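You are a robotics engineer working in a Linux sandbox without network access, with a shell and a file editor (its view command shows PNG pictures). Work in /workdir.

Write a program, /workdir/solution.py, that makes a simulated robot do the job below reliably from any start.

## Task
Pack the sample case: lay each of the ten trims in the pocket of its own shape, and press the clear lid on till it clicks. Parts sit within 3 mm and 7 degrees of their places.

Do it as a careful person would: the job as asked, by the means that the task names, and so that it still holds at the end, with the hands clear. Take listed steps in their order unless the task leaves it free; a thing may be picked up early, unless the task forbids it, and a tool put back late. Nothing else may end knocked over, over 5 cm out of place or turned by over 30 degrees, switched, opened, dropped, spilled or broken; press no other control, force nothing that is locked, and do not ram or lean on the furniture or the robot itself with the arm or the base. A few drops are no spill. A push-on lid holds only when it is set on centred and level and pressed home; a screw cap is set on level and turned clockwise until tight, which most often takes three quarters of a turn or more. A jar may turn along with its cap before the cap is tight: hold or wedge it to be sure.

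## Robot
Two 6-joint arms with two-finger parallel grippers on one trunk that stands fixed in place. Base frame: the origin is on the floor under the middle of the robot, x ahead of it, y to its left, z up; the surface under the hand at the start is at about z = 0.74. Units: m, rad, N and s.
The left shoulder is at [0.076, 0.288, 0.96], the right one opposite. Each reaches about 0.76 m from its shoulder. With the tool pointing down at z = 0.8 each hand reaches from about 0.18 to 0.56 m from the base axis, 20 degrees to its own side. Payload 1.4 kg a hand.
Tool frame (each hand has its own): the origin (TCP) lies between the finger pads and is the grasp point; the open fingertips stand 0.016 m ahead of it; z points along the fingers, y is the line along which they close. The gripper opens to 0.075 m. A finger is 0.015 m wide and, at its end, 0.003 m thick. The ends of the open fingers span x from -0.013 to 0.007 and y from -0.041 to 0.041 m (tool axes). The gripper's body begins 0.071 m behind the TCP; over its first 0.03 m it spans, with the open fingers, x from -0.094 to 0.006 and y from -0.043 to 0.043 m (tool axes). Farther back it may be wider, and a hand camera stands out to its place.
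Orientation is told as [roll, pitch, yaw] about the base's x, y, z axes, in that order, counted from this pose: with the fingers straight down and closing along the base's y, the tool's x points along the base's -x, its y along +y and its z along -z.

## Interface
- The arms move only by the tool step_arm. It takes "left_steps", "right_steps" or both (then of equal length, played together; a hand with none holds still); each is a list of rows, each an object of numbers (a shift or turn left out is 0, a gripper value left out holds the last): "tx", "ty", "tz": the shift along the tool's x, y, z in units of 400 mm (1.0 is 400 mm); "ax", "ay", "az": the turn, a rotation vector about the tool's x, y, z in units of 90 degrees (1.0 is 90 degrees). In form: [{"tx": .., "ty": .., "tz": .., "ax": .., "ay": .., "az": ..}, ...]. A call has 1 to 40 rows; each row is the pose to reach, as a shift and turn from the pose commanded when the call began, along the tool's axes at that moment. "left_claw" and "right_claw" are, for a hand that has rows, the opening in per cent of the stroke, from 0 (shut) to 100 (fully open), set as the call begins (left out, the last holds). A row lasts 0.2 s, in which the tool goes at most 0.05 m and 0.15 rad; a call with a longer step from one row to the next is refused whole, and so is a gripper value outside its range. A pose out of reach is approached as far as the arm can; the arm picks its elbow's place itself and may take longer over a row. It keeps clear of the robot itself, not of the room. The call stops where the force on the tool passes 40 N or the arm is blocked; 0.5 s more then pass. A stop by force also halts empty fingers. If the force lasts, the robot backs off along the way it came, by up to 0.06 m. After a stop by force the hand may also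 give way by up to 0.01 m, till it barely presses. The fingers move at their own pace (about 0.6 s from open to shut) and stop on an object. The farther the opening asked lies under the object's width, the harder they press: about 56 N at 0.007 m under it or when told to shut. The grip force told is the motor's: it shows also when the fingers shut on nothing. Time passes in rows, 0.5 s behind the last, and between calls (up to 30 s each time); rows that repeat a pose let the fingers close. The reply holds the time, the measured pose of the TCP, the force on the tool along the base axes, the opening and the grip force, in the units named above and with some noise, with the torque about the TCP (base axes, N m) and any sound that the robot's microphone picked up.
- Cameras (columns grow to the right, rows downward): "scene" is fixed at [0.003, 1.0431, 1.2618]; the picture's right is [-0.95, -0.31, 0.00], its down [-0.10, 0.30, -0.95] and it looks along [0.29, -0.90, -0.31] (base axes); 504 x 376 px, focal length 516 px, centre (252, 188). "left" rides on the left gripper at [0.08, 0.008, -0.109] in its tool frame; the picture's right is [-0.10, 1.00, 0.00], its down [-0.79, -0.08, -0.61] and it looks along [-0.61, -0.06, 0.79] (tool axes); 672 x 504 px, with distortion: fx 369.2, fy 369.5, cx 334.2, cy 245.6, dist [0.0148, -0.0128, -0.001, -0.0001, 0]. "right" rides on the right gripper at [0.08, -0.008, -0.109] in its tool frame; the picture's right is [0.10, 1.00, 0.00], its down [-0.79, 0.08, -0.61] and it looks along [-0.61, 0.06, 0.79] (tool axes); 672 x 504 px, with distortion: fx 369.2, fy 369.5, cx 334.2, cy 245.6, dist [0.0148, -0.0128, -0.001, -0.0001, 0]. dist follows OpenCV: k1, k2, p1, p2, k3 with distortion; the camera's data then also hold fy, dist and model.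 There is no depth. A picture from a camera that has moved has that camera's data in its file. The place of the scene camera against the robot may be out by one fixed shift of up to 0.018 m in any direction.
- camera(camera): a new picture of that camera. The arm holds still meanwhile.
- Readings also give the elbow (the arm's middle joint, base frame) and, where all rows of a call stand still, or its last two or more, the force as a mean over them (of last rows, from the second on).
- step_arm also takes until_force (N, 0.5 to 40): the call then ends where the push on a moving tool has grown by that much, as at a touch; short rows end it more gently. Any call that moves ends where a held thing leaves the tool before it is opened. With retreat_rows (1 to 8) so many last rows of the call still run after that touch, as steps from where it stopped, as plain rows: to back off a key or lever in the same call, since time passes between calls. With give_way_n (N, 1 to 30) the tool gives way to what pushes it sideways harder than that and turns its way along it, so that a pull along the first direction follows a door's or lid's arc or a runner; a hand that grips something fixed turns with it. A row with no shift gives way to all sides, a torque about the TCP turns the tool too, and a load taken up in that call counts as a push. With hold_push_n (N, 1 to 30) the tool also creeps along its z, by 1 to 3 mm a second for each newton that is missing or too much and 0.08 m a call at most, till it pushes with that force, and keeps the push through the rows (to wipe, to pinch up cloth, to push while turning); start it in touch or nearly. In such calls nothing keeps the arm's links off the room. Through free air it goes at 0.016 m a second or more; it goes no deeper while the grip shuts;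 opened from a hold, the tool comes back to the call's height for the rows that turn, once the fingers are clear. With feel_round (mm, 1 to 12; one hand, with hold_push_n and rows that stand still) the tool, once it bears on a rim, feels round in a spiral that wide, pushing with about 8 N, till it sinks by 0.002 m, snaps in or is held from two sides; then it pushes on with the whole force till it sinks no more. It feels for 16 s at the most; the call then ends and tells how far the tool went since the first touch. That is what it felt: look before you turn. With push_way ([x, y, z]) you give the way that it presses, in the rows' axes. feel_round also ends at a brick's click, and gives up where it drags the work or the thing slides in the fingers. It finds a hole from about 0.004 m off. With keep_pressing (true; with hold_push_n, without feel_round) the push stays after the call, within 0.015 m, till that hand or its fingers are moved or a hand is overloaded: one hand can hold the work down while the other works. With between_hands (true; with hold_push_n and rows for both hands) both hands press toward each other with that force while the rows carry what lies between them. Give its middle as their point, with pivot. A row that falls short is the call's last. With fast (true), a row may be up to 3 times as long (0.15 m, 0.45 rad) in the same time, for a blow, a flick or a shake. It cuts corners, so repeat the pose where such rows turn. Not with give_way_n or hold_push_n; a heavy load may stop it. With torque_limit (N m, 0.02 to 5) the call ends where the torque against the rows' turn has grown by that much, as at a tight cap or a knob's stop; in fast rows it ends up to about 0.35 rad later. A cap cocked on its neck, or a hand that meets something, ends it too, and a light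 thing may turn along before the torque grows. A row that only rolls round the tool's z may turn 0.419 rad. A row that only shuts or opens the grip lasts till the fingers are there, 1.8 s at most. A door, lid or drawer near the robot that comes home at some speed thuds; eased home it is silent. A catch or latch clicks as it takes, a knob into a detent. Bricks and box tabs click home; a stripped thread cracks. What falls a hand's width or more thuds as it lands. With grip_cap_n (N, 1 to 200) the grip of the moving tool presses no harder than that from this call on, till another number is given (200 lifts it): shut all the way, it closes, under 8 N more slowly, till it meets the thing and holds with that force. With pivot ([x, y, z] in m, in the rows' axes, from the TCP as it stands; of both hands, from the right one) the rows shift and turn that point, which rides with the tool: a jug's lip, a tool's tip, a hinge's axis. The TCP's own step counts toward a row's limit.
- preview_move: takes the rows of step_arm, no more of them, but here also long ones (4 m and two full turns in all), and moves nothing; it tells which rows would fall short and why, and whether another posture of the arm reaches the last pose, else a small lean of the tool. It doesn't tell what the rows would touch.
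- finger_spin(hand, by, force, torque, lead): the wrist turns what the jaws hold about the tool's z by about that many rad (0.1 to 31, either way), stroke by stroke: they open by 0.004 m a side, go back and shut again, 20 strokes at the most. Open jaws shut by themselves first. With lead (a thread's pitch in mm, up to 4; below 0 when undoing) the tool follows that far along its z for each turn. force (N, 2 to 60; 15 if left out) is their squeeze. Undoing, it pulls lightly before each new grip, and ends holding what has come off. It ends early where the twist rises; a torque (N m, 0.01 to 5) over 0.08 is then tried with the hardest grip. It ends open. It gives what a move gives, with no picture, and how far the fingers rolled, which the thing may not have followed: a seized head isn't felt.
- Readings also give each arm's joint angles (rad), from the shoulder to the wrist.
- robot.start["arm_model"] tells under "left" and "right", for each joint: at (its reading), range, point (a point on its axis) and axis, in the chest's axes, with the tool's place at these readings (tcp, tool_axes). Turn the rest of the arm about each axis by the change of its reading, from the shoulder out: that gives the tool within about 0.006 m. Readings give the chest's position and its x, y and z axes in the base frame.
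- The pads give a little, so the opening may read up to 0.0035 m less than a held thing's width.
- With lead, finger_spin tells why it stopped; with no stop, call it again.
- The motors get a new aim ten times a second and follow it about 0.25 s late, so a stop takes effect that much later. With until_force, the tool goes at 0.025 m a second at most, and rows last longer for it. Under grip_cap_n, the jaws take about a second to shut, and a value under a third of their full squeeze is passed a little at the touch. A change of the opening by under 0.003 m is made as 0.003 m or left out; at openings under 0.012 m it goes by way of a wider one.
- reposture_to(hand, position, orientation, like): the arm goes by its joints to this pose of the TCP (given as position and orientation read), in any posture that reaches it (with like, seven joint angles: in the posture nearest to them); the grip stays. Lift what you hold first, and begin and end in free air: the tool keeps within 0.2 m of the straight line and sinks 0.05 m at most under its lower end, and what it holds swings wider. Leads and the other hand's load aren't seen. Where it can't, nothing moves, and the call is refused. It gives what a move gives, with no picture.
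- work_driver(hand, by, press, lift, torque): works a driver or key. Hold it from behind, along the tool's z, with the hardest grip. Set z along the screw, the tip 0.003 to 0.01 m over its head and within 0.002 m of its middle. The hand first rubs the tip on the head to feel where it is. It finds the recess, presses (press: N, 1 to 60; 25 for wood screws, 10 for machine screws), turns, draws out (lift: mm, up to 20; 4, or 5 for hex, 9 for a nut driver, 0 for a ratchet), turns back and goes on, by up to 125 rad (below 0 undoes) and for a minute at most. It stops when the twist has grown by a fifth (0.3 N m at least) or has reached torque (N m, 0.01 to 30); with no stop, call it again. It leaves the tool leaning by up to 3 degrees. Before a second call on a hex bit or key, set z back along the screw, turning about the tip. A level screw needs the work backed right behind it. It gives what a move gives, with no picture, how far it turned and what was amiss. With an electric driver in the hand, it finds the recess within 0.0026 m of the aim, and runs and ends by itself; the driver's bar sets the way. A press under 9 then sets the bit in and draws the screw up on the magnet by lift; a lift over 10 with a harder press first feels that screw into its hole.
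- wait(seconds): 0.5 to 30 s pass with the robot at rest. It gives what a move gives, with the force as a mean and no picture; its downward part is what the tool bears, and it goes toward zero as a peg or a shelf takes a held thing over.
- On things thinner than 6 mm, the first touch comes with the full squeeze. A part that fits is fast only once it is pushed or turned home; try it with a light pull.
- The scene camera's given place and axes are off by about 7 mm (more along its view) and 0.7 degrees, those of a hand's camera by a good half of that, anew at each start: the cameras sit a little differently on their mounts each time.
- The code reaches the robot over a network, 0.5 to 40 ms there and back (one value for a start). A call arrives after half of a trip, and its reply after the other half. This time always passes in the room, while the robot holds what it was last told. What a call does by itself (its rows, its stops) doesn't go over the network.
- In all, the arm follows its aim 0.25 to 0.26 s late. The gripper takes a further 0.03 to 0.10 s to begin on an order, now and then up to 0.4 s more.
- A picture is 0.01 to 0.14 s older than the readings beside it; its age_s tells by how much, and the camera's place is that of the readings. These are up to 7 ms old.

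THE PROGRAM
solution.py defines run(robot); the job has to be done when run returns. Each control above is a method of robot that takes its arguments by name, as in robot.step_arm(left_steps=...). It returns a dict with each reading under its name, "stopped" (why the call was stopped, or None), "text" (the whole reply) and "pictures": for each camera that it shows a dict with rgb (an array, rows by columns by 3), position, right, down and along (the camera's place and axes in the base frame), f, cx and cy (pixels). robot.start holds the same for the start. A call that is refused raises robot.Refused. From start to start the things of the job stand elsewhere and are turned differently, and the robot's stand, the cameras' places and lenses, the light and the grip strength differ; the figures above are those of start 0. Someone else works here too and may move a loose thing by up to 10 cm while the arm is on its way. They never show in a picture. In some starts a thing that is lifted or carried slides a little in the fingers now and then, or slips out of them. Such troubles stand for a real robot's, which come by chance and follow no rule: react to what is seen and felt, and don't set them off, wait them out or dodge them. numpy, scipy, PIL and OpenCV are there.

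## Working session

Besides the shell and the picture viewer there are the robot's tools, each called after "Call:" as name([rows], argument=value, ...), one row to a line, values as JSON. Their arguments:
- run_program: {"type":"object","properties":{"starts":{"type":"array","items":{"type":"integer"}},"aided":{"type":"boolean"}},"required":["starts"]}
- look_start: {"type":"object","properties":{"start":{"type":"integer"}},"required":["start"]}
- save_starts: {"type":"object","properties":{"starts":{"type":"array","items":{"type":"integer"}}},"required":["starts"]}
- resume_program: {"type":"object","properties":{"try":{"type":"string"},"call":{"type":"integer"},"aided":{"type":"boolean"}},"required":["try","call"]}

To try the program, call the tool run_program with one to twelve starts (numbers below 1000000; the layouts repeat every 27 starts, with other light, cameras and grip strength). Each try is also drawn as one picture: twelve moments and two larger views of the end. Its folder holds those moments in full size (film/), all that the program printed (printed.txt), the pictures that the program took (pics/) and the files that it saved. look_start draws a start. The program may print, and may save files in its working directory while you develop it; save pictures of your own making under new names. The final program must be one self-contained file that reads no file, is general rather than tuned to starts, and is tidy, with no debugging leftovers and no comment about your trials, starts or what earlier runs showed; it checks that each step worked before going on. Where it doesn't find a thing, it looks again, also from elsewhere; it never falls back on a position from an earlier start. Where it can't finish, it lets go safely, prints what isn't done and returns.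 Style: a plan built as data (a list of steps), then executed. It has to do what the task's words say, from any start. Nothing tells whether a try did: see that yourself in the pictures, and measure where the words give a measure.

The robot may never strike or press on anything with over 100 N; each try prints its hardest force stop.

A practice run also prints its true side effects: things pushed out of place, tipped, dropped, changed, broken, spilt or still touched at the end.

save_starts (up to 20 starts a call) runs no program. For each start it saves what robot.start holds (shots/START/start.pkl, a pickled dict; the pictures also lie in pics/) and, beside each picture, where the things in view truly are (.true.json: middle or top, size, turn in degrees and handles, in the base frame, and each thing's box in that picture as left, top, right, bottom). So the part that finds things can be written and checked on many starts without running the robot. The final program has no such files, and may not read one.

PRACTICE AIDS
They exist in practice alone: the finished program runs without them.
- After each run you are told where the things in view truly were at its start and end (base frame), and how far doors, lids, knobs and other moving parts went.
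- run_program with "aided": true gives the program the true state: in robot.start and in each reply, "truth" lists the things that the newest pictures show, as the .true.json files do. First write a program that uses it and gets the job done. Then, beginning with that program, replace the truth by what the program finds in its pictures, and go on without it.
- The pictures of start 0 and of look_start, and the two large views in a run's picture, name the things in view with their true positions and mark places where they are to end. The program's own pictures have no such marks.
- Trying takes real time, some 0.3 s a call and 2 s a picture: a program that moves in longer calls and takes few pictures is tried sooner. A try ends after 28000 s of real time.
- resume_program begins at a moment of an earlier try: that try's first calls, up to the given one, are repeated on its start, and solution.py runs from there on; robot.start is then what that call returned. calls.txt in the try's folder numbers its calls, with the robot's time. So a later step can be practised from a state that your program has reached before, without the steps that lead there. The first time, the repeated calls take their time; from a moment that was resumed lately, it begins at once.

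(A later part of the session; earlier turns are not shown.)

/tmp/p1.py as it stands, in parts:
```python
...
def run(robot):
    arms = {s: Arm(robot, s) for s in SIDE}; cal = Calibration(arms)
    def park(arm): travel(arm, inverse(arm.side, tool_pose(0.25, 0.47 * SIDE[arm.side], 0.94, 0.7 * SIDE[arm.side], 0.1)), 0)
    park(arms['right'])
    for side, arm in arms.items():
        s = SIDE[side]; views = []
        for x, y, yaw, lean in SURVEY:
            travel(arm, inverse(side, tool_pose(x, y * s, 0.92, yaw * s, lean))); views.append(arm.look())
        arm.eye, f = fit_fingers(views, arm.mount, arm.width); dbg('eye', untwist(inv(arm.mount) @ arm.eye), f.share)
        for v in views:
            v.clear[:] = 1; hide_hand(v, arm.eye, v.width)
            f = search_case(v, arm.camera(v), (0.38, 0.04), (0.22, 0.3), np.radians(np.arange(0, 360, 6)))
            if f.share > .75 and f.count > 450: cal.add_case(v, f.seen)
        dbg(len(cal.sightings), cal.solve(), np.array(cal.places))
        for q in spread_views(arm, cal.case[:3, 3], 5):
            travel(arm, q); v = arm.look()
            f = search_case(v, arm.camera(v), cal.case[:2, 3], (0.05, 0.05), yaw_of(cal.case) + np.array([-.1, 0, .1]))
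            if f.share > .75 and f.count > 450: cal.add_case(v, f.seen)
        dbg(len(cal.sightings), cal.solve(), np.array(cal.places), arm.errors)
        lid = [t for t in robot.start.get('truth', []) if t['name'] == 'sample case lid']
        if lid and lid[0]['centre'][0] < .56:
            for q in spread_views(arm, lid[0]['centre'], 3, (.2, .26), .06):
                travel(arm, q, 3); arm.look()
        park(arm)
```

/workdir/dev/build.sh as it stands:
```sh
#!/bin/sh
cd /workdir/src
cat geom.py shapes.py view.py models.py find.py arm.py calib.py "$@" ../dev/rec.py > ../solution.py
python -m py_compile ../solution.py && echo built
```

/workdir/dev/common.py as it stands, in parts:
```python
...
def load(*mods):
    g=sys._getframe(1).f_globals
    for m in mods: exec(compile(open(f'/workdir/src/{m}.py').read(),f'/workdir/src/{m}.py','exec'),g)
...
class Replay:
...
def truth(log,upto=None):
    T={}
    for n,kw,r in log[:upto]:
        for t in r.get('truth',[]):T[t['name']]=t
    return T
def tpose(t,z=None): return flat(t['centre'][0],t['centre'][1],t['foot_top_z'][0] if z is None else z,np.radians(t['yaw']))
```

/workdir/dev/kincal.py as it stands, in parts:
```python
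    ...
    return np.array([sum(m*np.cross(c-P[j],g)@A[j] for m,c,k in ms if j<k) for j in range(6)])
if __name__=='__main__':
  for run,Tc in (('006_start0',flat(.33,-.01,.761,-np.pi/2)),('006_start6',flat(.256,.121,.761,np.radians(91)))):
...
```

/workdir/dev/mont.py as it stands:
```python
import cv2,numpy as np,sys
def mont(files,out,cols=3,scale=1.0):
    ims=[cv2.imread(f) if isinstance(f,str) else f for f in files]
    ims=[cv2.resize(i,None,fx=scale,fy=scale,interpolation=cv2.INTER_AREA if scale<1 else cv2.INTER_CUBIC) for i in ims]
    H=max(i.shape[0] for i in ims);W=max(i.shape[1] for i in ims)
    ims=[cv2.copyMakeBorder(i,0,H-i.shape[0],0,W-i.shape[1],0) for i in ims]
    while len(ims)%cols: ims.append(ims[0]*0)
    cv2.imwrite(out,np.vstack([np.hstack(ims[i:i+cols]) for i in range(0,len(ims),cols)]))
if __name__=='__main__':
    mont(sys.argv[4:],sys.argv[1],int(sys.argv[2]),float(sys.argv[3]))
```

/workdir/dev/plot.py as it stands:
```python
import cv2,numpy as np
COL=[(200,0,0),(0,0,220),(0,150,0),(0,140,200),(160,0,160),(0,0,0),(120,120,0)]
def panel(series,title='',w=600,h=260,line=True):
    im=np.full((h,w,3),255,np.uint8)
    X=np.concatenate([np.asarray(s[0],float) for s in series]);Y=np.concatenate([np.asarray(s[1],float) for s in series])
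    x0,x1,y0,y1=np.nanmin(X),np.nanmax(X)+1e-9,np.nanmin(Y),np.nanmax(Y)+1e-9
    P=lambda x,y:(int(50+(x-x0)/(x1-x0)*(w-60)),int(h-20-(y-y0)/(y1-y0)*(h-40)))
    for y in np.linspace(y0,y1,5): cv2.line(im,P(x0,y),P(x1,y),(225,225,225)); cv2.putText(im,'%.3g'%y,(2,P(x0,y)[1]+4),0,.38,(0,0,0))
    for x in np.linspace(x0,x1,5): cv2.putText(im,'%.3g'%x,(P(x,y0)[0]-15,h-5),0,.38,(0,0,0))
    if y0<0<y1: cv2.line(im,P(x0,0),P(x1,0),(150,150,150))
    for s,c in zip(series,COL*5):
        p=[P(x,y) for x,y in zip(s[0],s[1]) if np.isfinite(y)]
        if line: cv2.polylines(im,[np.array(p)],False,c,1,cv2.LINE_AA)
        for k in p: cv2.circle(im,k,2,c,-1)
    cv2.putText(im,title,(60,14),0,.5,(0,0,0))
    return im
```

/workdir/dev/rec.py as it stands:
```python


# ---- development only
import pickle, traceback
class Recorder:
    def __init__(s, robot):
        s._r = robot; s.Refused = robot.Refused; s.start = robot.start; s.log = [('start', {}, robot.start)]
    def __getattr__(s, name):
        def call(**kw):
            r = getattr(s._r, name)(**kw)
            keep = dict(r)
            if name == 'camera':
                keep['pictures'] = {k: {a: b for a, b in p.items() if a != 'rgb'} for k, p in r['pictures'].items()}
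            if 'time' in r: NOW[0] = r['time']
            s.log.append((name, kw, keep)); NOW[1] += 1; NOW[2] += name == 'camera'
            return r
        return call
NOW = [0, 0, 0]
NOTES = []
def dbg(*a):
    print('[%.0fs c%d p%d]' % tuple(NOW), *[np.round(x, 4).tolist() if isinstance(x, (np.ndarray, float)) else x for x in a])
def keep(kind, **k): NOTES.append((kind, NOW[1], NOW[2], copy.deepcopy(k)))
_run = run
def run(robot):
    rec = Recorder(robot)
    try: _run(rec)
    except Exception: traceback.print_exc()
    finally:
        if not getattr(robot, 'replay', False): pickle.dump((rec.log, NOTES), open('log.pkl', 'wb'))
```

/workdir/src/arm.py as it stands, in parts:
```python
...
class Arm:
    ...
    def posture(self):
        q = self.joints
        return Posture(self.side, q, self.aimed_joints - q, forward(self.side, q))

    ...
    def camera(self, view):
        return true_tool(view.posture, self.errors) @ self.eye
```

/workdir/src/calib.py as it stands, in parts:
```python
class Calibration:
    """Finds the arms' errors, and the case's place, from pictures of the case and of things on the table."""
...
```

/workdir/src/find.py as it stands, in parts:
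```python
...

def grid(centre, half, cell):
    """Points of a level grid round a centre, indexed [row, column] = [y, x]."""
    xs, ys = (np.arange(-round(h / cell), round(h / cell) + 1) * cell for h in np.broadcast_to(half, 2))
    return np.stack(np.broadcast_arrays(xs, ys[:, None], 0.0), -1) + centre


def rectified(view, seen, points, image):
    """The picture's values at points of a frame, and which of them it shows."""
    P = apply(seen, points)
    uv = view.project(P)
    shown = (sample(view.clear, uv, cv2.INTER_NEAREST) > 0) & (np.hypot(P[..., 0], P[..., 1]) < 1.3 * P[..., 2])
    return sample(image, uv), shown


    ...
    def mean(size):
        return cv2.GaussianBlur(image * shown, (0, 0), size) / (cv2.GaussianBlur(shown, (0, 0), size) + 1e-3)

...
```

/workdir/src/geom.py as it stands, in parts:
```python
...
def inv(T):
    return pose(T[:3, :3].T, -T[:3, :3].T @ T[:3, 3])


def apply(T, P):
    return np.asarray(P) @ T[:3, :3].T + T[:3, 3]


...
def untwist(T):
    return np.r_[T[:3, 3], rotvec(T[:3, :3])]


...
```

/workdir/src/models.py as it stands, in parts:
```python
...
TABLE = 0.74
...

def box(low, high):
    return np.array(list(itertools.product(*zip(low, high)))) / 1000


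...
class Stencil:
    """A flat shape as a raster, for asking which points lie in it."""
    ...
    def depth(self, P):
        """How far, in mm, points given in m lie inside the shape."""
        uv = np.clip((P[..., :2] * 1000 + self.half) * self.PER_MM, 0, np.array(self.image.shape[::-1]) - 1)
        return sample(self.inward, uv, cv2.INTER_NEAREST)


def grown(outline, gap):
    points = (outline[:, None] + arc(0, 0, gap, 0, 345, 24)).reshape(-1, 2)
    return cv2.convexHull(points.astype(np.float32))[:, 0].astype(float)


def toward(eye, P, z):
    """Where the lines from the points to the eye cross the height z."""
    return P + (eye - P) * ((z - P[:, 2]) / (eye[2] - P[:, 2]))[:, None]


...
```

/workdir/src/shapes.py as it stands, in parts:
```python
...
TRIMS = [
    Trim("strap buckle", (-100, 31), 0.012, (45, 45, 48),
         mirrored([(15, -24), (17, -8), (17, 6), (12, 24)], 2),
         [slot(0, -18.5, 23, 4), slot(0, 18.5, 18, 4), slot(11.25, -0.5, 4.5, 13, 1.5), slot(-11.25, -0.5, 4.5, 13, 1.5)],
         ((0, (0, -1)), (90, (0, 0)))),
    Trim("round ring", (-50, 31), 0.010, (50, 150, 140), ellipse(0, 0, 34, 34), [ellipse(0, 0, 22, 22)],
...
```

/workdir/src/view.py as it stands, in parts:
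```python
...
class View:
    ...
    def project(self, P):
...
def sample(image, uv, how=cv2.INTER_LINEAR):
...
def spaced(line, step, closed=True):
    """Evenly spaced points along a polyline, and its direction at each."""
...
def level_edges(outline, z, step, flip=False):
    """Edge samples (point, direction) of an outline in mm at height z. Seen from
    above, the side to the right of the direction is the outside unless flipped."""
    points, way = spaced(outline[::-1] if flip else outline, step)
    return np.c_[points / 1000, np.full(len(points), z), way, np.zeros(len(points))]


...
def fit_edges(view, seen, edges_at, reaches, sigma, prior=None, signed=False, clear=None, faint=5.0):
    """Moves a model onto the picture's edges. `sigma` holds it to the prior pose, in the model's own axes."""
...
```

View /workdir/out/m.png

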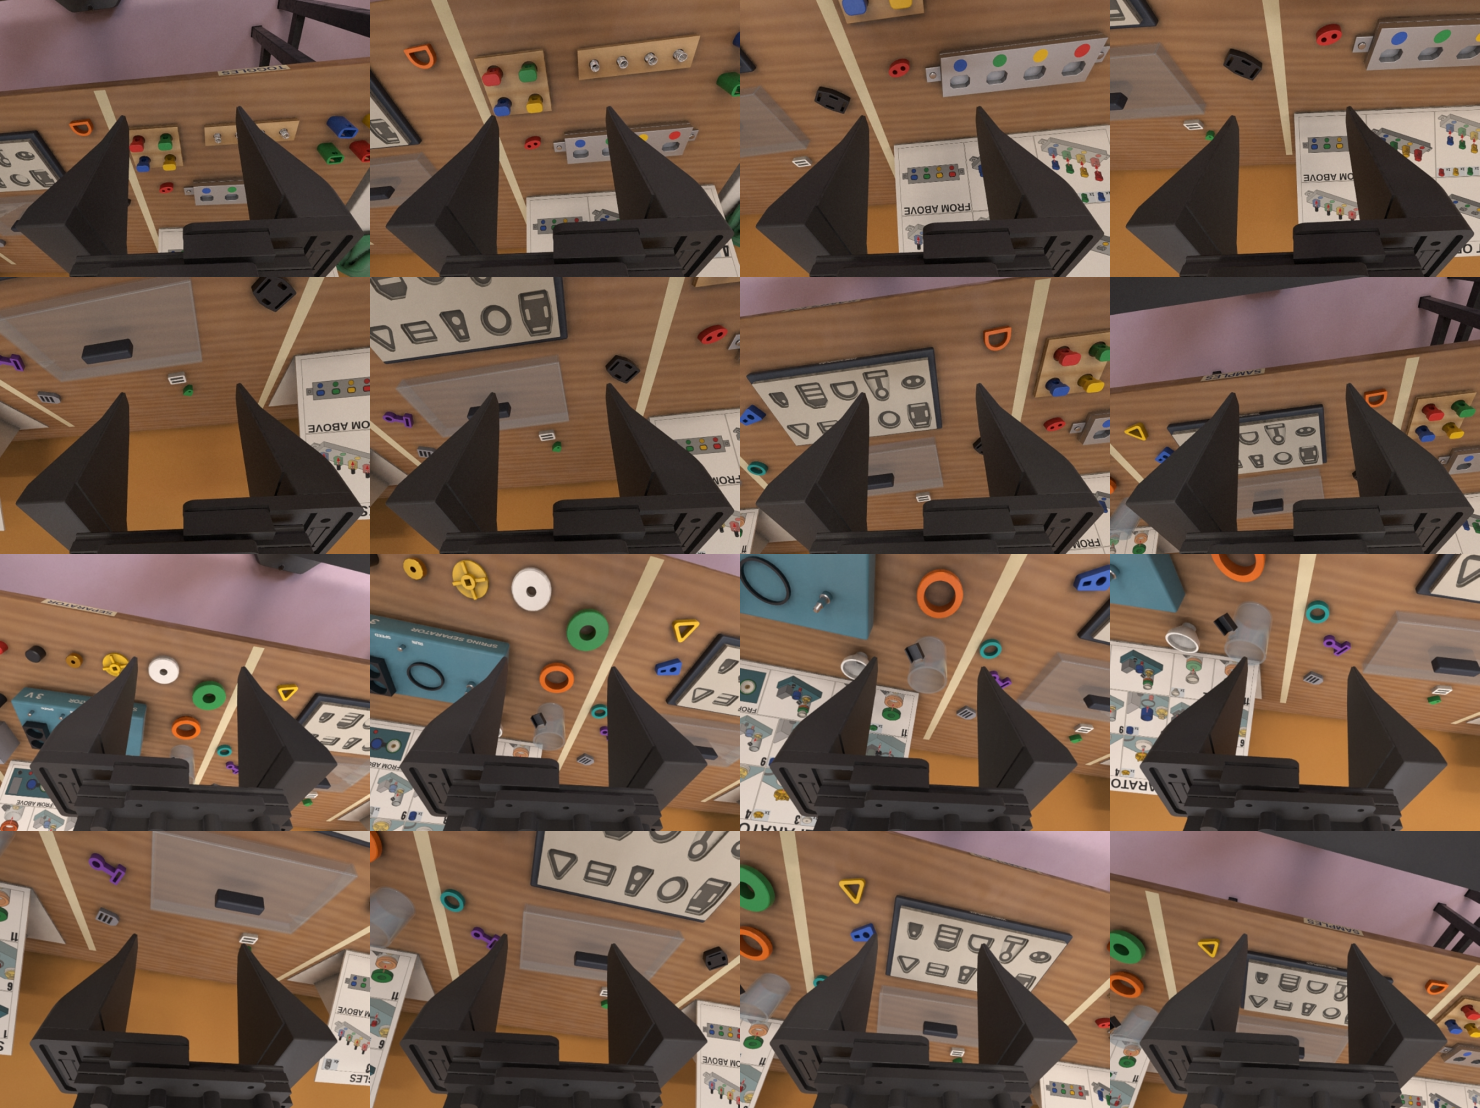

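```bash
cd /workdir && cat >> src/models.py <<'E'


class SlabModel:
    """A flat part with upright sides, with its origin in its underside."""

    def __init__(self, outline, holes, height):
        self.outline, self.height = outline, height
        self.stencil = Stencil([outline], holes)
        self.top, self.foot = (np.vstack([level_edges(line, z, 1.0) for line in [outline, *holes]])
                               for z in (height, 0.0))
        points = grid((0, 0, height), np.abs(outline).max(0) / 1000, 0.001).reshape(-1, 3)
        self.face = points[self.stencil.depth(points) > 0.9]
        rim = spaced(grown(outline, 0.1), 4.0)[0] / 1000
        self.surface = np.vstack([np.c_[rim, np.full(len(rim), z)] for z in (0.0, height)])

    def edges(self, seen):
        eye = inv(seen)[:3, 3]
        inside = [self.stencil.depth(toward(eye, self.foot[:, :3], self.height * part)) + 1.5 * part
                  for part in (0.25, 0.5, 0.75, 1.0)]
        return np.r_[self.top, self.foot[np.max(inside, 0) < 0]]


for each in TRIMS:
    each.model = SlabModel(each.outline, each.holes, each.height)
E
python - <<'E'
import re
f=open('/workdir/src/find.py').read()
a=f.index('def grid');b=f.index('def rectified')
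g=f[a:b];open('/workdir/src/find.py','w').write(f[:a]+f[b:])
m=open('/workdir/src/models.py').read();m=m.replace('def box(low',g+'def box(low',1);open('/workdir/src/models.py','w').write(m)
E
cat > dev/surv.py <<'E'
from common import *
load('shapes','view','models','find','arm','calib')
def dbg(*a):pass
src=open('/tmp/p1.py').read().replace("cal = Calibration(arms)","cal = Calibration(arms); G.update(arms=arms,cal=cal)")
exec(src);G={}
_look=Arm.look
def look(s):
    v=_look(s);G['views'].append(v);return v
Arm.look=look
def survey(name):
    r=Replay(name);G['views']=[];run(r);T=truth(r.log)
    for v in G['views']:
        v.camera=G['arms'][v.posture.side].camera(v);v.eye=G['arms'][v.posture.side].eye
    c=T['sample case'];A=G['cal'].case@inv(tpose(c,.761))
    return dict(G),T,A
if __name__=='__main__':
    for n in sys.argv[1:]:
        g,T,A=survey(n)
        V=[dict(v.__dict__,rgb=v.rgb.astype(np.uint8),grey=None,posture=v.posture.__dict__) for v in g['views']]
        pickle.dump((V,T,A,g['cal'].case,{h:(a.eye,a.errors) for h,a in g['arms'].items()}),open(f'out/surv_{n}.pkl','wb'))
E
cat >> dev/common.py <<'E'
def loadsurv(n,g):
    V,T,A,case,arms=pickle.load(open(f'/workdir/out/surv_{n}.pkl','rb'));out=[]
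    for d in V:
        v=g['View'].__new__(g['View']);v.__dict__.update(d);v.rgb=v.rgb.astype(np.float32);v.grey=v.rgb.mean(2);v.posture=g['Posture'](**v.posture);out.append(v)
    return out,T,A,case,arms
E
python dev/surv.py 009_start0 009_start6 009_start7 009_start11
cat > dev/t.py <<'E'
from common import *
load('shapes','view','models','find','arm','calib')
S={t.name:[] for t in TRIMS};crops=[]
for n in ('0','6','7','11'):
    V,T,A,case,arms=loadsurv('009_start'+n,globals());tabs=[]
    for v in V:
        o,sh=rectified(v,inv(v.camera),grid((.5,0.02,TABLE),(.3,.3),.005),v.rgb);o=o[sh];L=np.log(o+4)
        w=(L[:,0]-L[:,2]>.4)&(L[:,0]-L[:,2]<1.3)&(L[:,0]-L[:,1]>.15)
        if w.sum()<300: continue
        tab=np.median(o[w],0);tabs.append(tab)
        for t in TRIMS:
            if t.name not in T: continue
            seen=inv(v.camera)@A@tpose(T[t.name],TABLE)
            if seen[2,3]<.05 or np.linalg.norm(seen[:3,3])>.42: continue
            f=fit_edges(v,seen,t.model.edges,(6,4,2,1.5),(.005,.005,.002,.005,.005,.05))
            if f.cover>.98 and f.share>.6:
                c=np.median(sample(v.rgb,v.project(apply(f.seen,t.model.face))),0);e=untwist(inv(seen)@f.seen)
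                S[t.name].append(np.r_[np.log(c+4)-np.log(tab+4),f.share,e[:3]*1e3,e[5]*57,int(n)])
    print(n,np.round(np.mean(tabs,0)),np.round(np.std(tabs,0)))
for k,s in S.items():
    s=np.array(s);f=np.c_[s[:,:3].mean(1),s[:,0]-s[:,1],s[:,2]-s[:,1]]
    print('%16s'%k,len(s),'col',np.round(f.mean(0),2),np.round(f.std(0),2),'share',np.round(s[:,3].mean(),2),'err',np.round(np.sqrt((s[:,4:8]**2).mean(0)),1))
E
python dev/t.py
```

```text
Traceback (most recent call last):
  File "/workdir/dev/surv.py", line 18, in <module>
    g,T,A=survey(n)
          ~~~~~~^^^
  File "/workdir/dev/surv.py", line 11, in survey
    r=Replay(name);G['views']=[];run(r);T=truth(r.log)
  File "/workdir/dev/common.py", line 36, in __init__
    def __init__(s,run,stop=None): s.log,s.notes=readlog(run);s.start=s.log[0][2];s.i=0;s.stop=stop or len(s.log)-1
                                                 ~~~~~~~^^^^^
  File "/workdir/dev/common.py", line 26, in readlog
    log,notes=pickle.load(open(f'/workdir/runs/{run}/log.pkl','rb'))
                          ~~~~^^^^^^^^^^^^^^^^^^^^^^^^^^^^^^^^^^^^^
FileNotFoundError: [Errno 2] No such file or directory: '/workdir/runs/009_start0/log.pkl'
Traceback (most recent call last):
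  File "/workdir/dev/t.py", line 5, in <module>
    V,T,A,case,arms=loadsurv('009_start'+n,globals());tabs=[]
                    ~~~~~~~~^^^^^^^^^^^^^^^^^^^^^^^^^
  File "/workdir/dev/common.py", line 51, in loadsurv
    V,T,A,case,arms=pickle.load(open(f'/workdir/out/surv_{n}.pkl','rb'));out=[]
                                ~~~~^^^^^^^^^^^^^^^^^^^^^^^^^^^^^^^^^^^
FileNotFoundError: [Errno 2] No such file or directory: '/workdir/out/surv_009_start0.pkl'
```

```bash
cd /workdir && sed -i "s/if not getattr(robot, 'replay', False):/if type(robot).__name__ != 'Replay':/" dev/rec.py && sed -i "s/; dbg('eye', untwist(inv(arm.mount) @ arm.eye), f.share)//; s/^        dbg(len(cal.sightings), cal.solve(), np.array(cal.places))$//; s/dbg(len(cal.sightings), cal.solve(), np.array(cal.places), arm.errors)/dbg(len(cal.sightings), round(cal.solve()), len(cal.places), arm.errors[-2:])/" /tmp/p1.py && dev/build.sh /tmp/p1.py
```

```text
built
```

Call:
run_program(starts=[0,6,11,7,4,22,24,16], aided=true)

```text
start 0: the program ran to its end; ended at 107 s after 67 calls; force stops 0; side effects: none; picture: runs/010_start0/film.png
truly, at the start (base frame, m): sample case middle [0.33, -0.01, 0.75], turned -90.0 degrees; strap buckle middle [0.515, 0.177, 0.746], turned 119.0 degrees; round ring middle [0.385, -0.207, 0.745], turned 162.0 degrees; wedge cord lock middle [0.29, -0.184, 0.746], turned 99.0 degrees; strap slider middle [0.602, 0.2, 0.745], turned -86.0 degrees; triangle ring middle [0.314, -0.24, 0.745], turned -133.0 degrees; oval cord lock middle [0.587, 0.124, 0.746], turned 111.0 degrees; strap hook middle [0.495, -0.252, 0.745], turned 153.0 degrees; half-round ring middle [0.634, -0.012, 0.745], turned -41.0 degrees; ladder lock middle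 [0.616, -0.229, 0.745], turned -61.0 degrees; bell cord end middle [0.219, 0.065, 0.747], turned -86.0 degrees; sample case lid middle [0.484, -0.016, 0.764], turned -90.0 degrees; drum hood middle [0.285, -0.337, 0.75], turned -90.0 degrees; baffle ring middle [0.38, -0.36, 0.749], turned -90.0 degrees; separator drum middle [0.471, -0.358, 0.776], turned -140.0 degrees; blue toggle button middle [0.324, 0.301, 0.759], turned -90.0 degrees
truly, at the end (base frame, m): sample case middle [0.33, -0.01, 0.75], turned -90.0 degrees; strap buckle middle [0.515, 0.177, 0.746], turned 119.0 degrees; round ring middle [0.385, -0.207, 0.745], turned 162.0 degrees; wedge cord lock middle [0.29, -0.184, 0.746], turned 99.0 degrees; strap slider middle [0.602, 0.2, 0.745], turned -86.0 degrees; triangle ring middle [0.314, -0.24, 0.745], turned -133.0 degrees; oval cord lock middle [0.587, 0.124, 0.746], turned 111.0 degrees; strap hook middle [0.495, -0.252, 0.745], turned 153.0 degrees; half-round ring middle [0.634, -0.012, 0.745], turned -41.0 degrees; ladder lock middle [0.616, -0.229, 0.745], turned -61.0 degrees; bell cord end middle [0.219, 0.065, 0.747], turned -86.0 degrees; sample case lid middle [0.484, -0.016, 0.764], turned -90.0 degrees; toggle spring middle [0.28, 0.436, 0.753], turned -90.0 degrees; spring holder middle [0.28, 0.49, 0.744], turned -90.0 degrees; rotor middle [0.258, -0.501, 0.747], turned -70.0 degrees; floor disc middle [0.252, -0.423, 0.745], turned -90.0 degrees
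[40s c27 p13] 8 20 1 [-0.0037, -0.0146]
[89s c60 p29] 15 38 1 [-0.0023, -0.0188]

start 6: the program ran to its end; ended at 112 s after 67 calls; force stops 0; side effects: none; picture: runs/010_start6/film.png
truly, at the start (base frame, m): sample case middle [0.256, 0.121, 0.75], turned 91.0 degrees; strap buckle middle [0.459, 0.314, 0.746], turned 2.0 degrees; round ring middle [0.337, -0.059, 0.745], turned -79.0 degrees; wedge cord lock middle [0.502, -0.169, 0.746], turned 24.0 degrees; strap slider middle [0.342, 0.294, 0.745], turned -117.0 degrees; triangle ring middle [0.267, -0.073, 0.745], turned -77.0 degrees; oval cord lock middle [0.395, 0.285, 0.746], turned -168.0 degrees; strap hook middle [0.47, -0.077, 0.745], turned 44.0 degrees; half-round ring middle [0.618, -0.006, 0.745], turned -31.0 degrees; ladder lock middle [0.621, -0.112, 0.745], turned -149.0 degrees; bell cord end middle [0.386, 0.2, 0.747], turned -18.0 degrees; sample case lid middle [0.494, 0.114, 0.764], turned -90.0 degrees; blue toggle button middle [0.324, 0.401, 0.759], turned -90.0 degrees; red toggle button middle [0.276, 0.401, 0.759], turned -90.0 degrees; yellow toggle button middle [0.324, 0.449, 0.759], turned -90.0 degrees; button holder middle [0.3, 0.425, 0.745], turned -90.0 degrees
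truly, at the end (base frame, m): sample case middle [0.256, 0.121, 0.75], turned 91.0 degrees; strap buckle middle [0.459, 0.314, 0.746], turned 2.0 degrees; round ring middle [0.337, -0.059, 0.745], turned -79.0 degrees; wedge cord lock middle [0.502, -0.169, 0.746], turned 24.0 degrees; strap slider middle [0.342, 0.294, 0.745], turned -117.0 degrees; triangle ring middle [0.267, -0.073, 0.745], turned -77.0 degrees; oval cord lock middle [0.395, 0.285, 0.746], turned -168.0 degrees; strap hook middle [0.47, -0.077, 0.745], turned 44.0 degrees; half-round ring middle [0.618, -0.006, 0.745], turned -31.0 degrees; ladder lock middle [0.621, -0.112, 0.745], turned -149.0 degrees; bell cord end middle [0.386, 0.2, 0.747], turned -18.0 degrees; sample case lid middle [0.494, 0.114, 0.764], turned -90.0 degrees; green toggle button middle [0.276, 0.449, 0.759], turned -90.0 degrees; red toggle button middle [0.276, 0.401, 0.759], turned -90.0 degrees; small thumb nut middle [0.258, -0.465, 0.747], turned -90.0 degrees; yellow toggle button middle [0.324, 0.449, 0.759], turned -90.0 degrees
[42s c27 p13] 8 20 1 [0.0012, -0.0067]
[95s c60 p29] 15 42 1 [-0.0078, -0.014]

start 11: the program ran to its end; ended at 86 s after 55 calls; force stops 0; side effects: none; picture: runs/010_start11/film.png
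truly, at the start (base frame, m): sample case middle [0.419, -0.008, 0.75], turned -89.0 degrees; strap buckle middle [0.554, 0.209, 0.746], turned 141.0 degrees; round ring middle [0.547, -0.255, 0.745], turned -117.0 degrees; wedge cord lock middle [0.42, -0.185, 0.746], turned -156.0 degrees; strap slider middle [0.709, 0.067, 0.745], turned 95.0 degrees; triangle ring middle [0.358, -0.2, 0.745], turned -74.0 degrees; oval cord lock middle [0.512, 0.327, 0.746], turned 109.0 degrees; strap hook middle [0.61, -0.21, 0.745], turned 152.0 degrees; half-round ring middle [0.346, 0.21, 0.745], turned -86.0 degrees; ladder lock middle [0.732, -0.222, 0.745], turned -24.0 degrees; bell cord end middle [0.754, 0.084, 0.747], turned 64.0 degrees; sample case lid middle [0.588, -0.014, 0.764], turned -87.0 degrees; drum hood middle [0.385, -0.337, 0.75], turned -90.0 degrees; baffle ring middle [0.48, -0.36, 0.749], turned -90.0 degrees; red toggle button middle [0.376, 0.301, 0.759], turned -90.0 degrees; blue toggle button middle [0.424, 0.301, 0.759], turned -90.0 degrees
truly, at the end (base frame, m): sample case middle [0.419, -0.008, 0.75], turned -89.0 degrees; strap buckle middle [0.554, 0.209, 0.746], turned 141.0 degrees; round ring middle [0.547, -0.255, 0.745], turned -117.0 degrees; wedge cord lock middle [0.42, -0.185, 0.746], turned -156.0 degrees; strap slider middle [0.709, 0.067, 0.745], turned 95.0 degrees; triangle ring middle [0.358, -0.2, 0.745], turned -74.0 degrees; oval cord lock middle [0.512, 0.327, 0.746], turned 109.0 degrees; strap hook middle [0.61, -0.21, 0.745], turned 152.0 degrees; half-round ring middle [0.346, 0.21, 0.745], turned -86.0 degrees; ladder lock middle [0.732, -0.222, 0.745], turned -24.0 degrees; bell cord end middle [0.754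, 0.084, 0.747], turned 64.0 degrees; sample case lid middle [0.588, -0.014, 0.764], turned -87.0 degrees; floor disc middle [0.352, -0.423, 0.745], turned -90.0 degrees; rotor middle [0.358, -0.501, 0.747], turned -70.0 degrees; small thumb nut middle [0.358, -0.565, 0.747], turned -90.0 degrees; drum hood middle [0.385, -0.337, 0.75], turned -90.0 degrees
[40s c27 p13] 9 23 1 [0.002, -0.0183]
[79s c54 p26] 19 54 1 [-0.0006, -0.0135]

start 7: the program ran to its end; ended at 83 s after 55 calls; force stops 0; side effects: none; picture: runs/010_start7/film.png
truly, at the start (base frame, m): sample case middle [0.406, -0.023, 0.75], turned -84.0 degrees; strap buckle middle [0.575, 0.179, 0.746], turned 69.0 degrees; round ring middle [0.7, -0.26, 0.745], turned -73.0 degrees; wedge cord lock middle [0.54, -0.247, 0.746], turned 63.0 degrees; strap slider middle [0.659, -0.192, 0.745], turned 86.0 degrees; triangle ring middle [0.359, -0.202, 0.745], turned -79.0 degrees; oval cord lock middle [0.591, 0.267, 0.746], turned 93.0 degrees; strap hook middle [0.551, -0.095, 0.745], turned 80.0 degrees; half-round ring middle [0.557, 0.043, 0.745], turned 2.0 degrees; ladder lock middle [0.437, -0.216, 0.745], turned -11.0 degrees; bell cord end middle [0.407, 0.217, 0.747], turned -33.0 degrees; sample case lid middle [0.749, 0.087, 0.764], turned -96.0 degrees; drum hood middle [0.385, -0.337, 0.75], turned -90.0 degrees; toggle spring middle [0.38, 0.436, 0.753], turned -90.0 degrees; toggle spring middle [0.38, 0.472, 0.753], turned -90.0 degrees; toggle spring middle [0.38, 0.508, 0.753], turned -90.0 degrees
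truly, at the end (base frame, m): sample case middle [0.406, -0.023, 0.75], turned -84.0 degrees; strap buckle middle [0.575, 0.179, 0.746], turned 69.0 degrees; round ring middle [0.7, -0.26, 0.745], turned -73.0 degrees; wedge cord lock middle [0.54, -0.247, 0.746], turned 63.0 degrees; strap slider middle [0.659, -0.192, 0.745], turned 86.0 degrees; triangle ring middle [0.359, -0.202, 0.745], turned -79.0 degrees; oval cord lock middle [0.591, 0.267, 0.746], turned 93.0 degrees; strap hook middle [0.551, -0.095, 0.745], turned 80.0 degrees; half-round ring middle [0.557, 0.043, 0.745], turned 2.0 degrees; ladder lock middle [0.437, -0.216, 0.745], turned -11.0 degrees; bell cord end middle [0.407, 0.217, 0.747], turned -33.0 degrees; sample case lid middle [0.749, 0.087, 0.764], turned -96.0 degrees; floor disc middle [0.352, -0.423, 0.745], turned -90.0 degrees; rotor middle [0.358, -0.501, 0.747], turned -70.0 degrees; toggle spring middle [0.38, 0.472, 0.753], turned -90.0 degrees; toggle spring middle [0.38, 0.508, 0.753], turned -90.0 degrees
[39s c27 p13] 9 24 1 [0.0049, -0.0152]
[78s c54 p26] 18 48 1 [-0.0056, -0.0062]

start 4: the program ran to its end; ended at 103 s after 67 calls; force stops 0; side effects: none; picture: runs/010_start4/film.png
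truly, at the start (base frame, m): sample case middle [0.356, 0.076, 0.75], turned -76.0 degrees; strap buckle middle [0.324, 0.28, 0.746], turned -158.0 degrees; round ring middle [0.36, -0.168, 0.745], turned -90.0 degrees; wedge cord lock middle [0.67, 0.014, 0.746], turned 155.0 degrees; strap slider middle [0.519, 0.148, 0.745], turned -73.0 degrees; triangle ring middle [0.457, -0.117, 0.745], turned 91.0 degrees; oval cord lock middle [0.26, 0.311, 0.746], turned 102.0 degrees; strap hook middle [0.31, -0.167, 0.745], turned -179.0 degrees; half-round ring middle [0.578, 0.222, 0.745], turned 172.0 degrees; ladder lock middle [0.631, -0.198, 0.745], turned 79.0 degrees; bell cord end middle [0.571, 0.128, 0.747], turned -115.0 degrees; sample case lid middle [0.559, -0.031, 0.764], turned -90.0 degrees; red toggle button middle [0.326, 0.351, 0.759], turned -90.0 degrees; blue toggle button middle [0.374, 0.351, 0.759], turned -90.0 degrees; rotor middle [0.308, -0.451, 0.747], turned -70.0 degrees; small thumb nut middle [0.308, -0.515, 0.747], turned -90.0 degrees
truly, at the end (base frame, m): sample case middle [0.356, 0.076, 0.75], turned -76.0 degrees; strap buckle middle [0.324, 0.28, 0.746], turned -158.0 degrees; round ring middle [0.36, -0.168, 0.745], turned -90.0 degrees; wedge cord lock middle [0.67, 0.014, 0.746], turned 155.0 degrees; strap slider middle [0.519, 0.148, 0.745], turned -73.0 degrees; triangle ring middle [0.457, -0.117, 0.745], turned 91.0 degrees; oval cord lock middle [0.26, 0.311, 0.746], turned 102.0 degrees; strap hook middle [0.31, -0.167, 0.745], turned -179.0 degrees; half-round ring middle [0.578, 0.222, 0.745], turned 172.0 degrees; ladder lock middle [0.631, -0.198, 0.745], turned 79.0 degrees; bell cord end middle [0.571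, 0.128, 0.747], turned -115.0 degrees; sample case lid middle [0.559, -0.031, 0.764], turned -90.0 degrees; small thumb nut middle [0.308, -0.515, 0.747], turned -90.0 degrees; rotor middle [0.308, -0.451, 0.747], turned -70.0 degrees; green toggle button middle [0.326, 0.399, 0.759], turned -90.0 degrees; spring holder middle [0.33, 0.54, 0.744], turned -90.0 degrees
[38s c27 p13] 8 22 1 [0.0017, -0.0051]
[87s c60 p29] 15 43 1 [-0.0073, -0.0101]

start 22: the program ran to its end; ended at 104 s after 63 calls; force stops 0; side effects: none; picture: runs/010_start22/film.png
truly, at the start (base frame, m): sample case middle [0.36, -0.019, 0.75], turned -97.0 degrees; strap buckle middle [0.436, 0.168, 0.746], turned -53.0 degrees; round ring middle [0.717, -0.095, 0.745], turned 140.0 degrees; wedge cord lock middle [0.711, -0.176, 0.746], turned -121.0 degrees; strap slider middle [0.7, 0.082, 0.745], turned 75.0 degrees; triangle ring middle [0.377, -0.205, 0.745], turned 164.0 degrees; oval cord lock middle [0.515, 0.276, 0.746], turned 171.0 degrees; strap hook middle [0.311, -0.302, 0.745], turned -132.0 degrees; half-round ring middle [0.538, 0.135, 0.745], turned -27.0 degrees; ladder lock middle [0.665, -0.326, 0.745], turned 74.0 degrees; bell cord end middle [0.283, 0.161, 0.747], turned 126.0 degrees; sample case lid middle [0.536, -0.121, 0.764], turned -91.0 degrees; toggle spring middle [0.33, 0.458, 0.753], turned -90.0 degrees; toggle spring middle [0.33, 0.422, 0.753], turned -90.0 degrees; toggle spring middle [0.33, 0.494, 0.753], turned -90.0 degrees; toggle spring middle [0.33, 0.386, 0.753], turned -90.0 degrees
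truly, at the end (base frame, m): sample case middle [0.36, -0.019, 0.75], turned -97.0 degrees; strap buckle middle [0.436, 0.168, 0.746], turned -53.0 degrees; round ring middle [0.717, -0.095, 0.745], turned 140.0 degrees; wedge cord lock middle [0.711, -0.176, 0.746], turned -121.0 degrees; strap slider middle [0.7, 0.082, 0.745], turned 75.0 degrees; triangle ring middle [0.377, -0.205, 0.745], turned 164.0 degrees; oval cord lock middle [0.515, 0.276, 0.746], turned 171.0 degrees; strap hook middle [0.311, -0.302, 0.745], turned -132.0 degrees; half-round ring middle [0.538, 0.135, 0.745], turned -27.0 degrees; ladder lock middle [0.665, -0.326, 0.745], turned 74.0 degrees; bell cord end middle [0.283, 0.161, 0.747], turned 126.0 degrees; sample case lid middle [0.536, -0.121, 0.764], turned -91.0 degrees; floor disc middle [0.302, -0.473, 0.745], turned -90.0 degrees; spring holder middle [0.33, 0.44, 0.744], turned -90.0 degrees; drum hood middle [0.335, -0.387, 0.75], turned -90.0 degrees; rotor middle [0.308, -0.551, 0.747], turned -70.0 degrees
[39s c27 p13] 7 13 1 [0.0066, -0.0078]
[82s c56 p27] 14 32 1 [-0.0003, -0.0134]

start 24: the program ran to its end; ended at 81 s after 55 calls; force stops 0; side effects: none; picture: runs/010_start24/film.png
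truly, at the start (base frame, m): sample case middle [0.406, 0.109, 0.75], turned -85.0 degrees; strap buckle middle [0.414, 0.291, 0.746], turned 67.0 degrees; round ring middle [0.256, 0.14, 0.745], turned 139.0 degrees; wedge cord lock middle [0.491, -0.093, 0.746], turned 110.0 degrees; strap slider middle [0.699, 0.303, 0.745], turned 121.0 degrees; triangle ring middle [0.279, -0.016, 0.745], turned 33.0 degrees; oval cord lock middle [0.398, 0.369, 0.746], turned 69.0 degrees; strap hook middle [0.713, -0.008, 0.745], turned -17.0 degrees; half-round ring middle [0.509, 0.381, 0.745], turned 25.0 degrees; ladder lock middle [0.562, -0.098, 0.745], turned 61.0 degrees; bell cord end middle [0.347, 0.312, 0.747], turned 168.0 degrees; sample case lid middle [0.702, 0.167, 0.764], turned 13.0 degrees; drum hood middle [0.335, -0.187, 0.75], turned -90.0 degrees; blue toggle button middle [0.374, 0.451, 0.759], turned -90.0 degrees; red toggle button middle [0.326, 0.451, 0.759], turned -90.0 degrees; floor disc middle [0.302, -0.273, 0.745], turned -90.0 degrees
truly, at the end (base frame, m): sample case middle [0.406, 0.109, 0.75], turned -85.0 degrees; strap buckle middle [0.414, 0.291, 0.746], turned 67.0 degrees; round ring middle [0.256, 0.14, 0.745], turned 139.0 degrees; wedge cord lock middle [0.491, -0.093, 0.746], turned 110.0 degrees; strap slider middle [0.699, 0.303, 0.745], turned 121.0 degrees; triangle ring middle [0.279, -0.016, 0.745], turned 33.0 degrees; oval cord lock middle [0.398, 0.369, 0.746], turned 69.0 degrees; strap hook middle [0.713, -0.008, 0.745], turned -17.0 degrees; half-round ring middle [0.509, 0.381, 0.745], turned 25.0 degrees; ladder lock middle [0.562, -0.098, 0.745], turned 61.0 degrees; bell cord end middle [0.347, 0.312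, 0.747], turned 168.0 degrees; sample case lid middle [0.702, 0.167, 0.764], turned 13.0 degrees; red toggle button middle [0.326, 0.451, 0.759], turned -90.0 degrees; green toggle button middle [0.326, 0.499, 0.759], turned -90.0 degrees; small thumb nut middle [0.308, -0.415, 0.747], turned -90.0 degrees; blue toggle button middle [0.374, 0.451, 0.759], turned -90.0 degrees
[40s c27 p13] 10 26 1 [0.003, -0.0074]
[75s c54 p26] 17 41 1 [-0.0082, -0.0177]

start 16: the program ran to its end; ended at 106 s after 65 calls; force stops 0; side effects: none; picture: runs/010_start16/film.png
truly, at the start (base frame, m): sample case middle [0.314, 0.172, 0.75], turned -93.0 degrees; strap buckle middle [0.545, 0.342, 0.746], turned 24.0 degrees; round ring middle [0.215, -0.044, 0.745], turned 95.0 degrees; wedge cord lock middle [0.42, -0.103, 0.746], turned 114.0 degrees; strap slider middle [0.635, -0.038, 0.745], turned -19.0 degrees; triangle ring middle [0.327, -0.015, 0.745], turned 131.0 degrees; oval cord lock middle [0.621, 0.174, 0.746], turned 24.0 degrees; strap hook middle [0.485, -0.082, 0.745], turned 100.0 degrees; half-round ring middle [0.473, 0.349, 0.745], turned 159.0 degrees; ladder lock middle [0.699, -0.015, 0.745], turned -111.0 degrees; bell cord end middle [0.41, 0.36, 0.747], turned -106.0 degrees; sample case lid middle [0.506, 0.133, 0.764], turned -90.0 degrees; drum hood middle [0.285, -0.187, 0.75], turned -90.0 degrees; baffle ring middle [0.38, -0.21, 0.749], turned -90.0 degrees; separator drum middle [0.471, -0.208, 0.776], turned -140.0 degrees; blue toggle button middle [0.324, 0.451, 0.759], turned -90.0 degrees
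truly, at the end (base frame, m): sample case middle [0.314, 0.172, 0.75], turned -93.0 degrees; strap buckle middle [0.545, 0.342, 0.746], turned 24.0 degrees; round ring middle [0.215, -0.044, 0.745], turned 95.0 degrees; wedge cord lock middle [0.42, -0.103, 0.746], turned 114.0 degrees; strap slider middle [0.635, -0.038, 0.745], turned -19.0 degrees; triangle ring middle [0.327, -0.015, 0.745], turned 131.0 degrees; oval cord lock middle [0.621, 0.174, 0.746], turned 24.0 degrees; strap hook middle [0.485, -0.082, 0.745], turned 100.0 degrees; half-round ring middle [0.473, 0.349, 0.745], turned 159.0 degrees; ladder lock middle [0.699, -0.015, 0.745], turned -111.0 degrees; bell cord end middle [0.41, 0.36, 0.747], turned -106.0 degrees; sample case lid middle [0.506, 0.133, 0.764], turned -90.0 degrees; red toggle button middle [0.276, 0.451, 0.759], turned -90.0 degrees; green toggle button middle [0.276, 0.499, 0.759], turned -90.0 degrees; blue toggle button middle [0.324, 0.451, 0.759], turned -90.0 degrees; small thumb nut middle [0.258, -0.415, 0.747], turned -90.0 degrees
[40s c27 p13] 9 38 1 [-0.0029, -0.0103]
[90s c58 p28] 14 47 1 [-0.0083, -0.0141]
```

```bash
cd /workdir && python dev/surv.py 010_start{0,6,7,11,4,22,24,16} && sed -i "s/('0','6','7','11')/('0','6','7','11','4','22','24','16')/; s/009_start/010_start/" dev/t.py && python dev/t.py
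```

```text
0 [156. 111.  78.] [9. 7. 5.]
6 [157. 109.  74.] [10.  9.  8.]
7 [150. 108.  73.] [8. 6. 4.]
11 [140. 100.  70.] [12.  9.  7.]
4 [147. 106.  74.] [13. 11.  9.]
22 [151. 110.  78.] [25. 17. 12.]
24 [138.  94.  65.] [9. 6. 5.]
16 [155. 115.  83.] [19. 15.  9.]
    strap buckle 32 col [-0.63 -0.22  0.32] [0.11 0.03 0.02] share 0.85 err [1.9 2.1 2.8 0.4]
      round ring 27 col [-0.   -1.09  0.28] [0.1  0.13 0.02] share 0.83 err [2.4 2.4 3.4 0.1]
 wedge cord lock 31 col [-0.05 -0.66  0.91] [0.05 0.04 0.05] share 0.89 err [2.8 2.5 3.  0.4]
    strap slider 25 col [ 0.66 -0.27  0.3 ] [0.12 0.03 0.02] share 0.89 err [2.  1.3 1.3 0.4]
   triangle ring 38 col [ 0.21 -0.09 -0.74] [0.08 0.03 0.2 ] share 0.86 err [1.1 1.9 1.7 0.5]
  oval cord lock 33 col [-0.2   0.83  0.21] [0.07 0.08 0.04] share 0.89 err [1.7 2.9 2.5 0.7]
      strap hook 25 col [0.11 0.16 0.97] [0.09 0.04 0.07] share 0.91 err [1.3 1.5 1.2 0.3]
 half-round ring 44 col [ 0.    0.33 -0.52] [0.09 0.05 0.13] share 0.85 err [2.4 1.8 2.5 0.4]
     ladder lock 24 col [ 0.32 -0.27  0.36] [0.05 0.01 0.02] share 0.93 err [2.3 3.1 2.  0.4]
   bell cord end 43 col [-0.14 -1.07 -0.22] [0.14 0.11 0.07] share 0.87 err [2.5 2.4 3.1 0.5]
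```

```bash
cd /workdir && cat > dev/t2.py <<'E'
from common import *
load('shapes','view','models','find','arm','calib')
V,T,A,case,arms=loadsurv('010_start0',globals())
ims=[]
for i in (13,30):
    v=V[i];im=v.rgb[:370];im=np.clip((im-cv2.GaussianBlur(im,(0,0),8))*1.0+im,0,255).astype(np.uint8);ims.append(im[...,::-1])
mont(ims,'out/m.png',1,1.6)
E
python dev/t2.py
```

```text
(no output)
```

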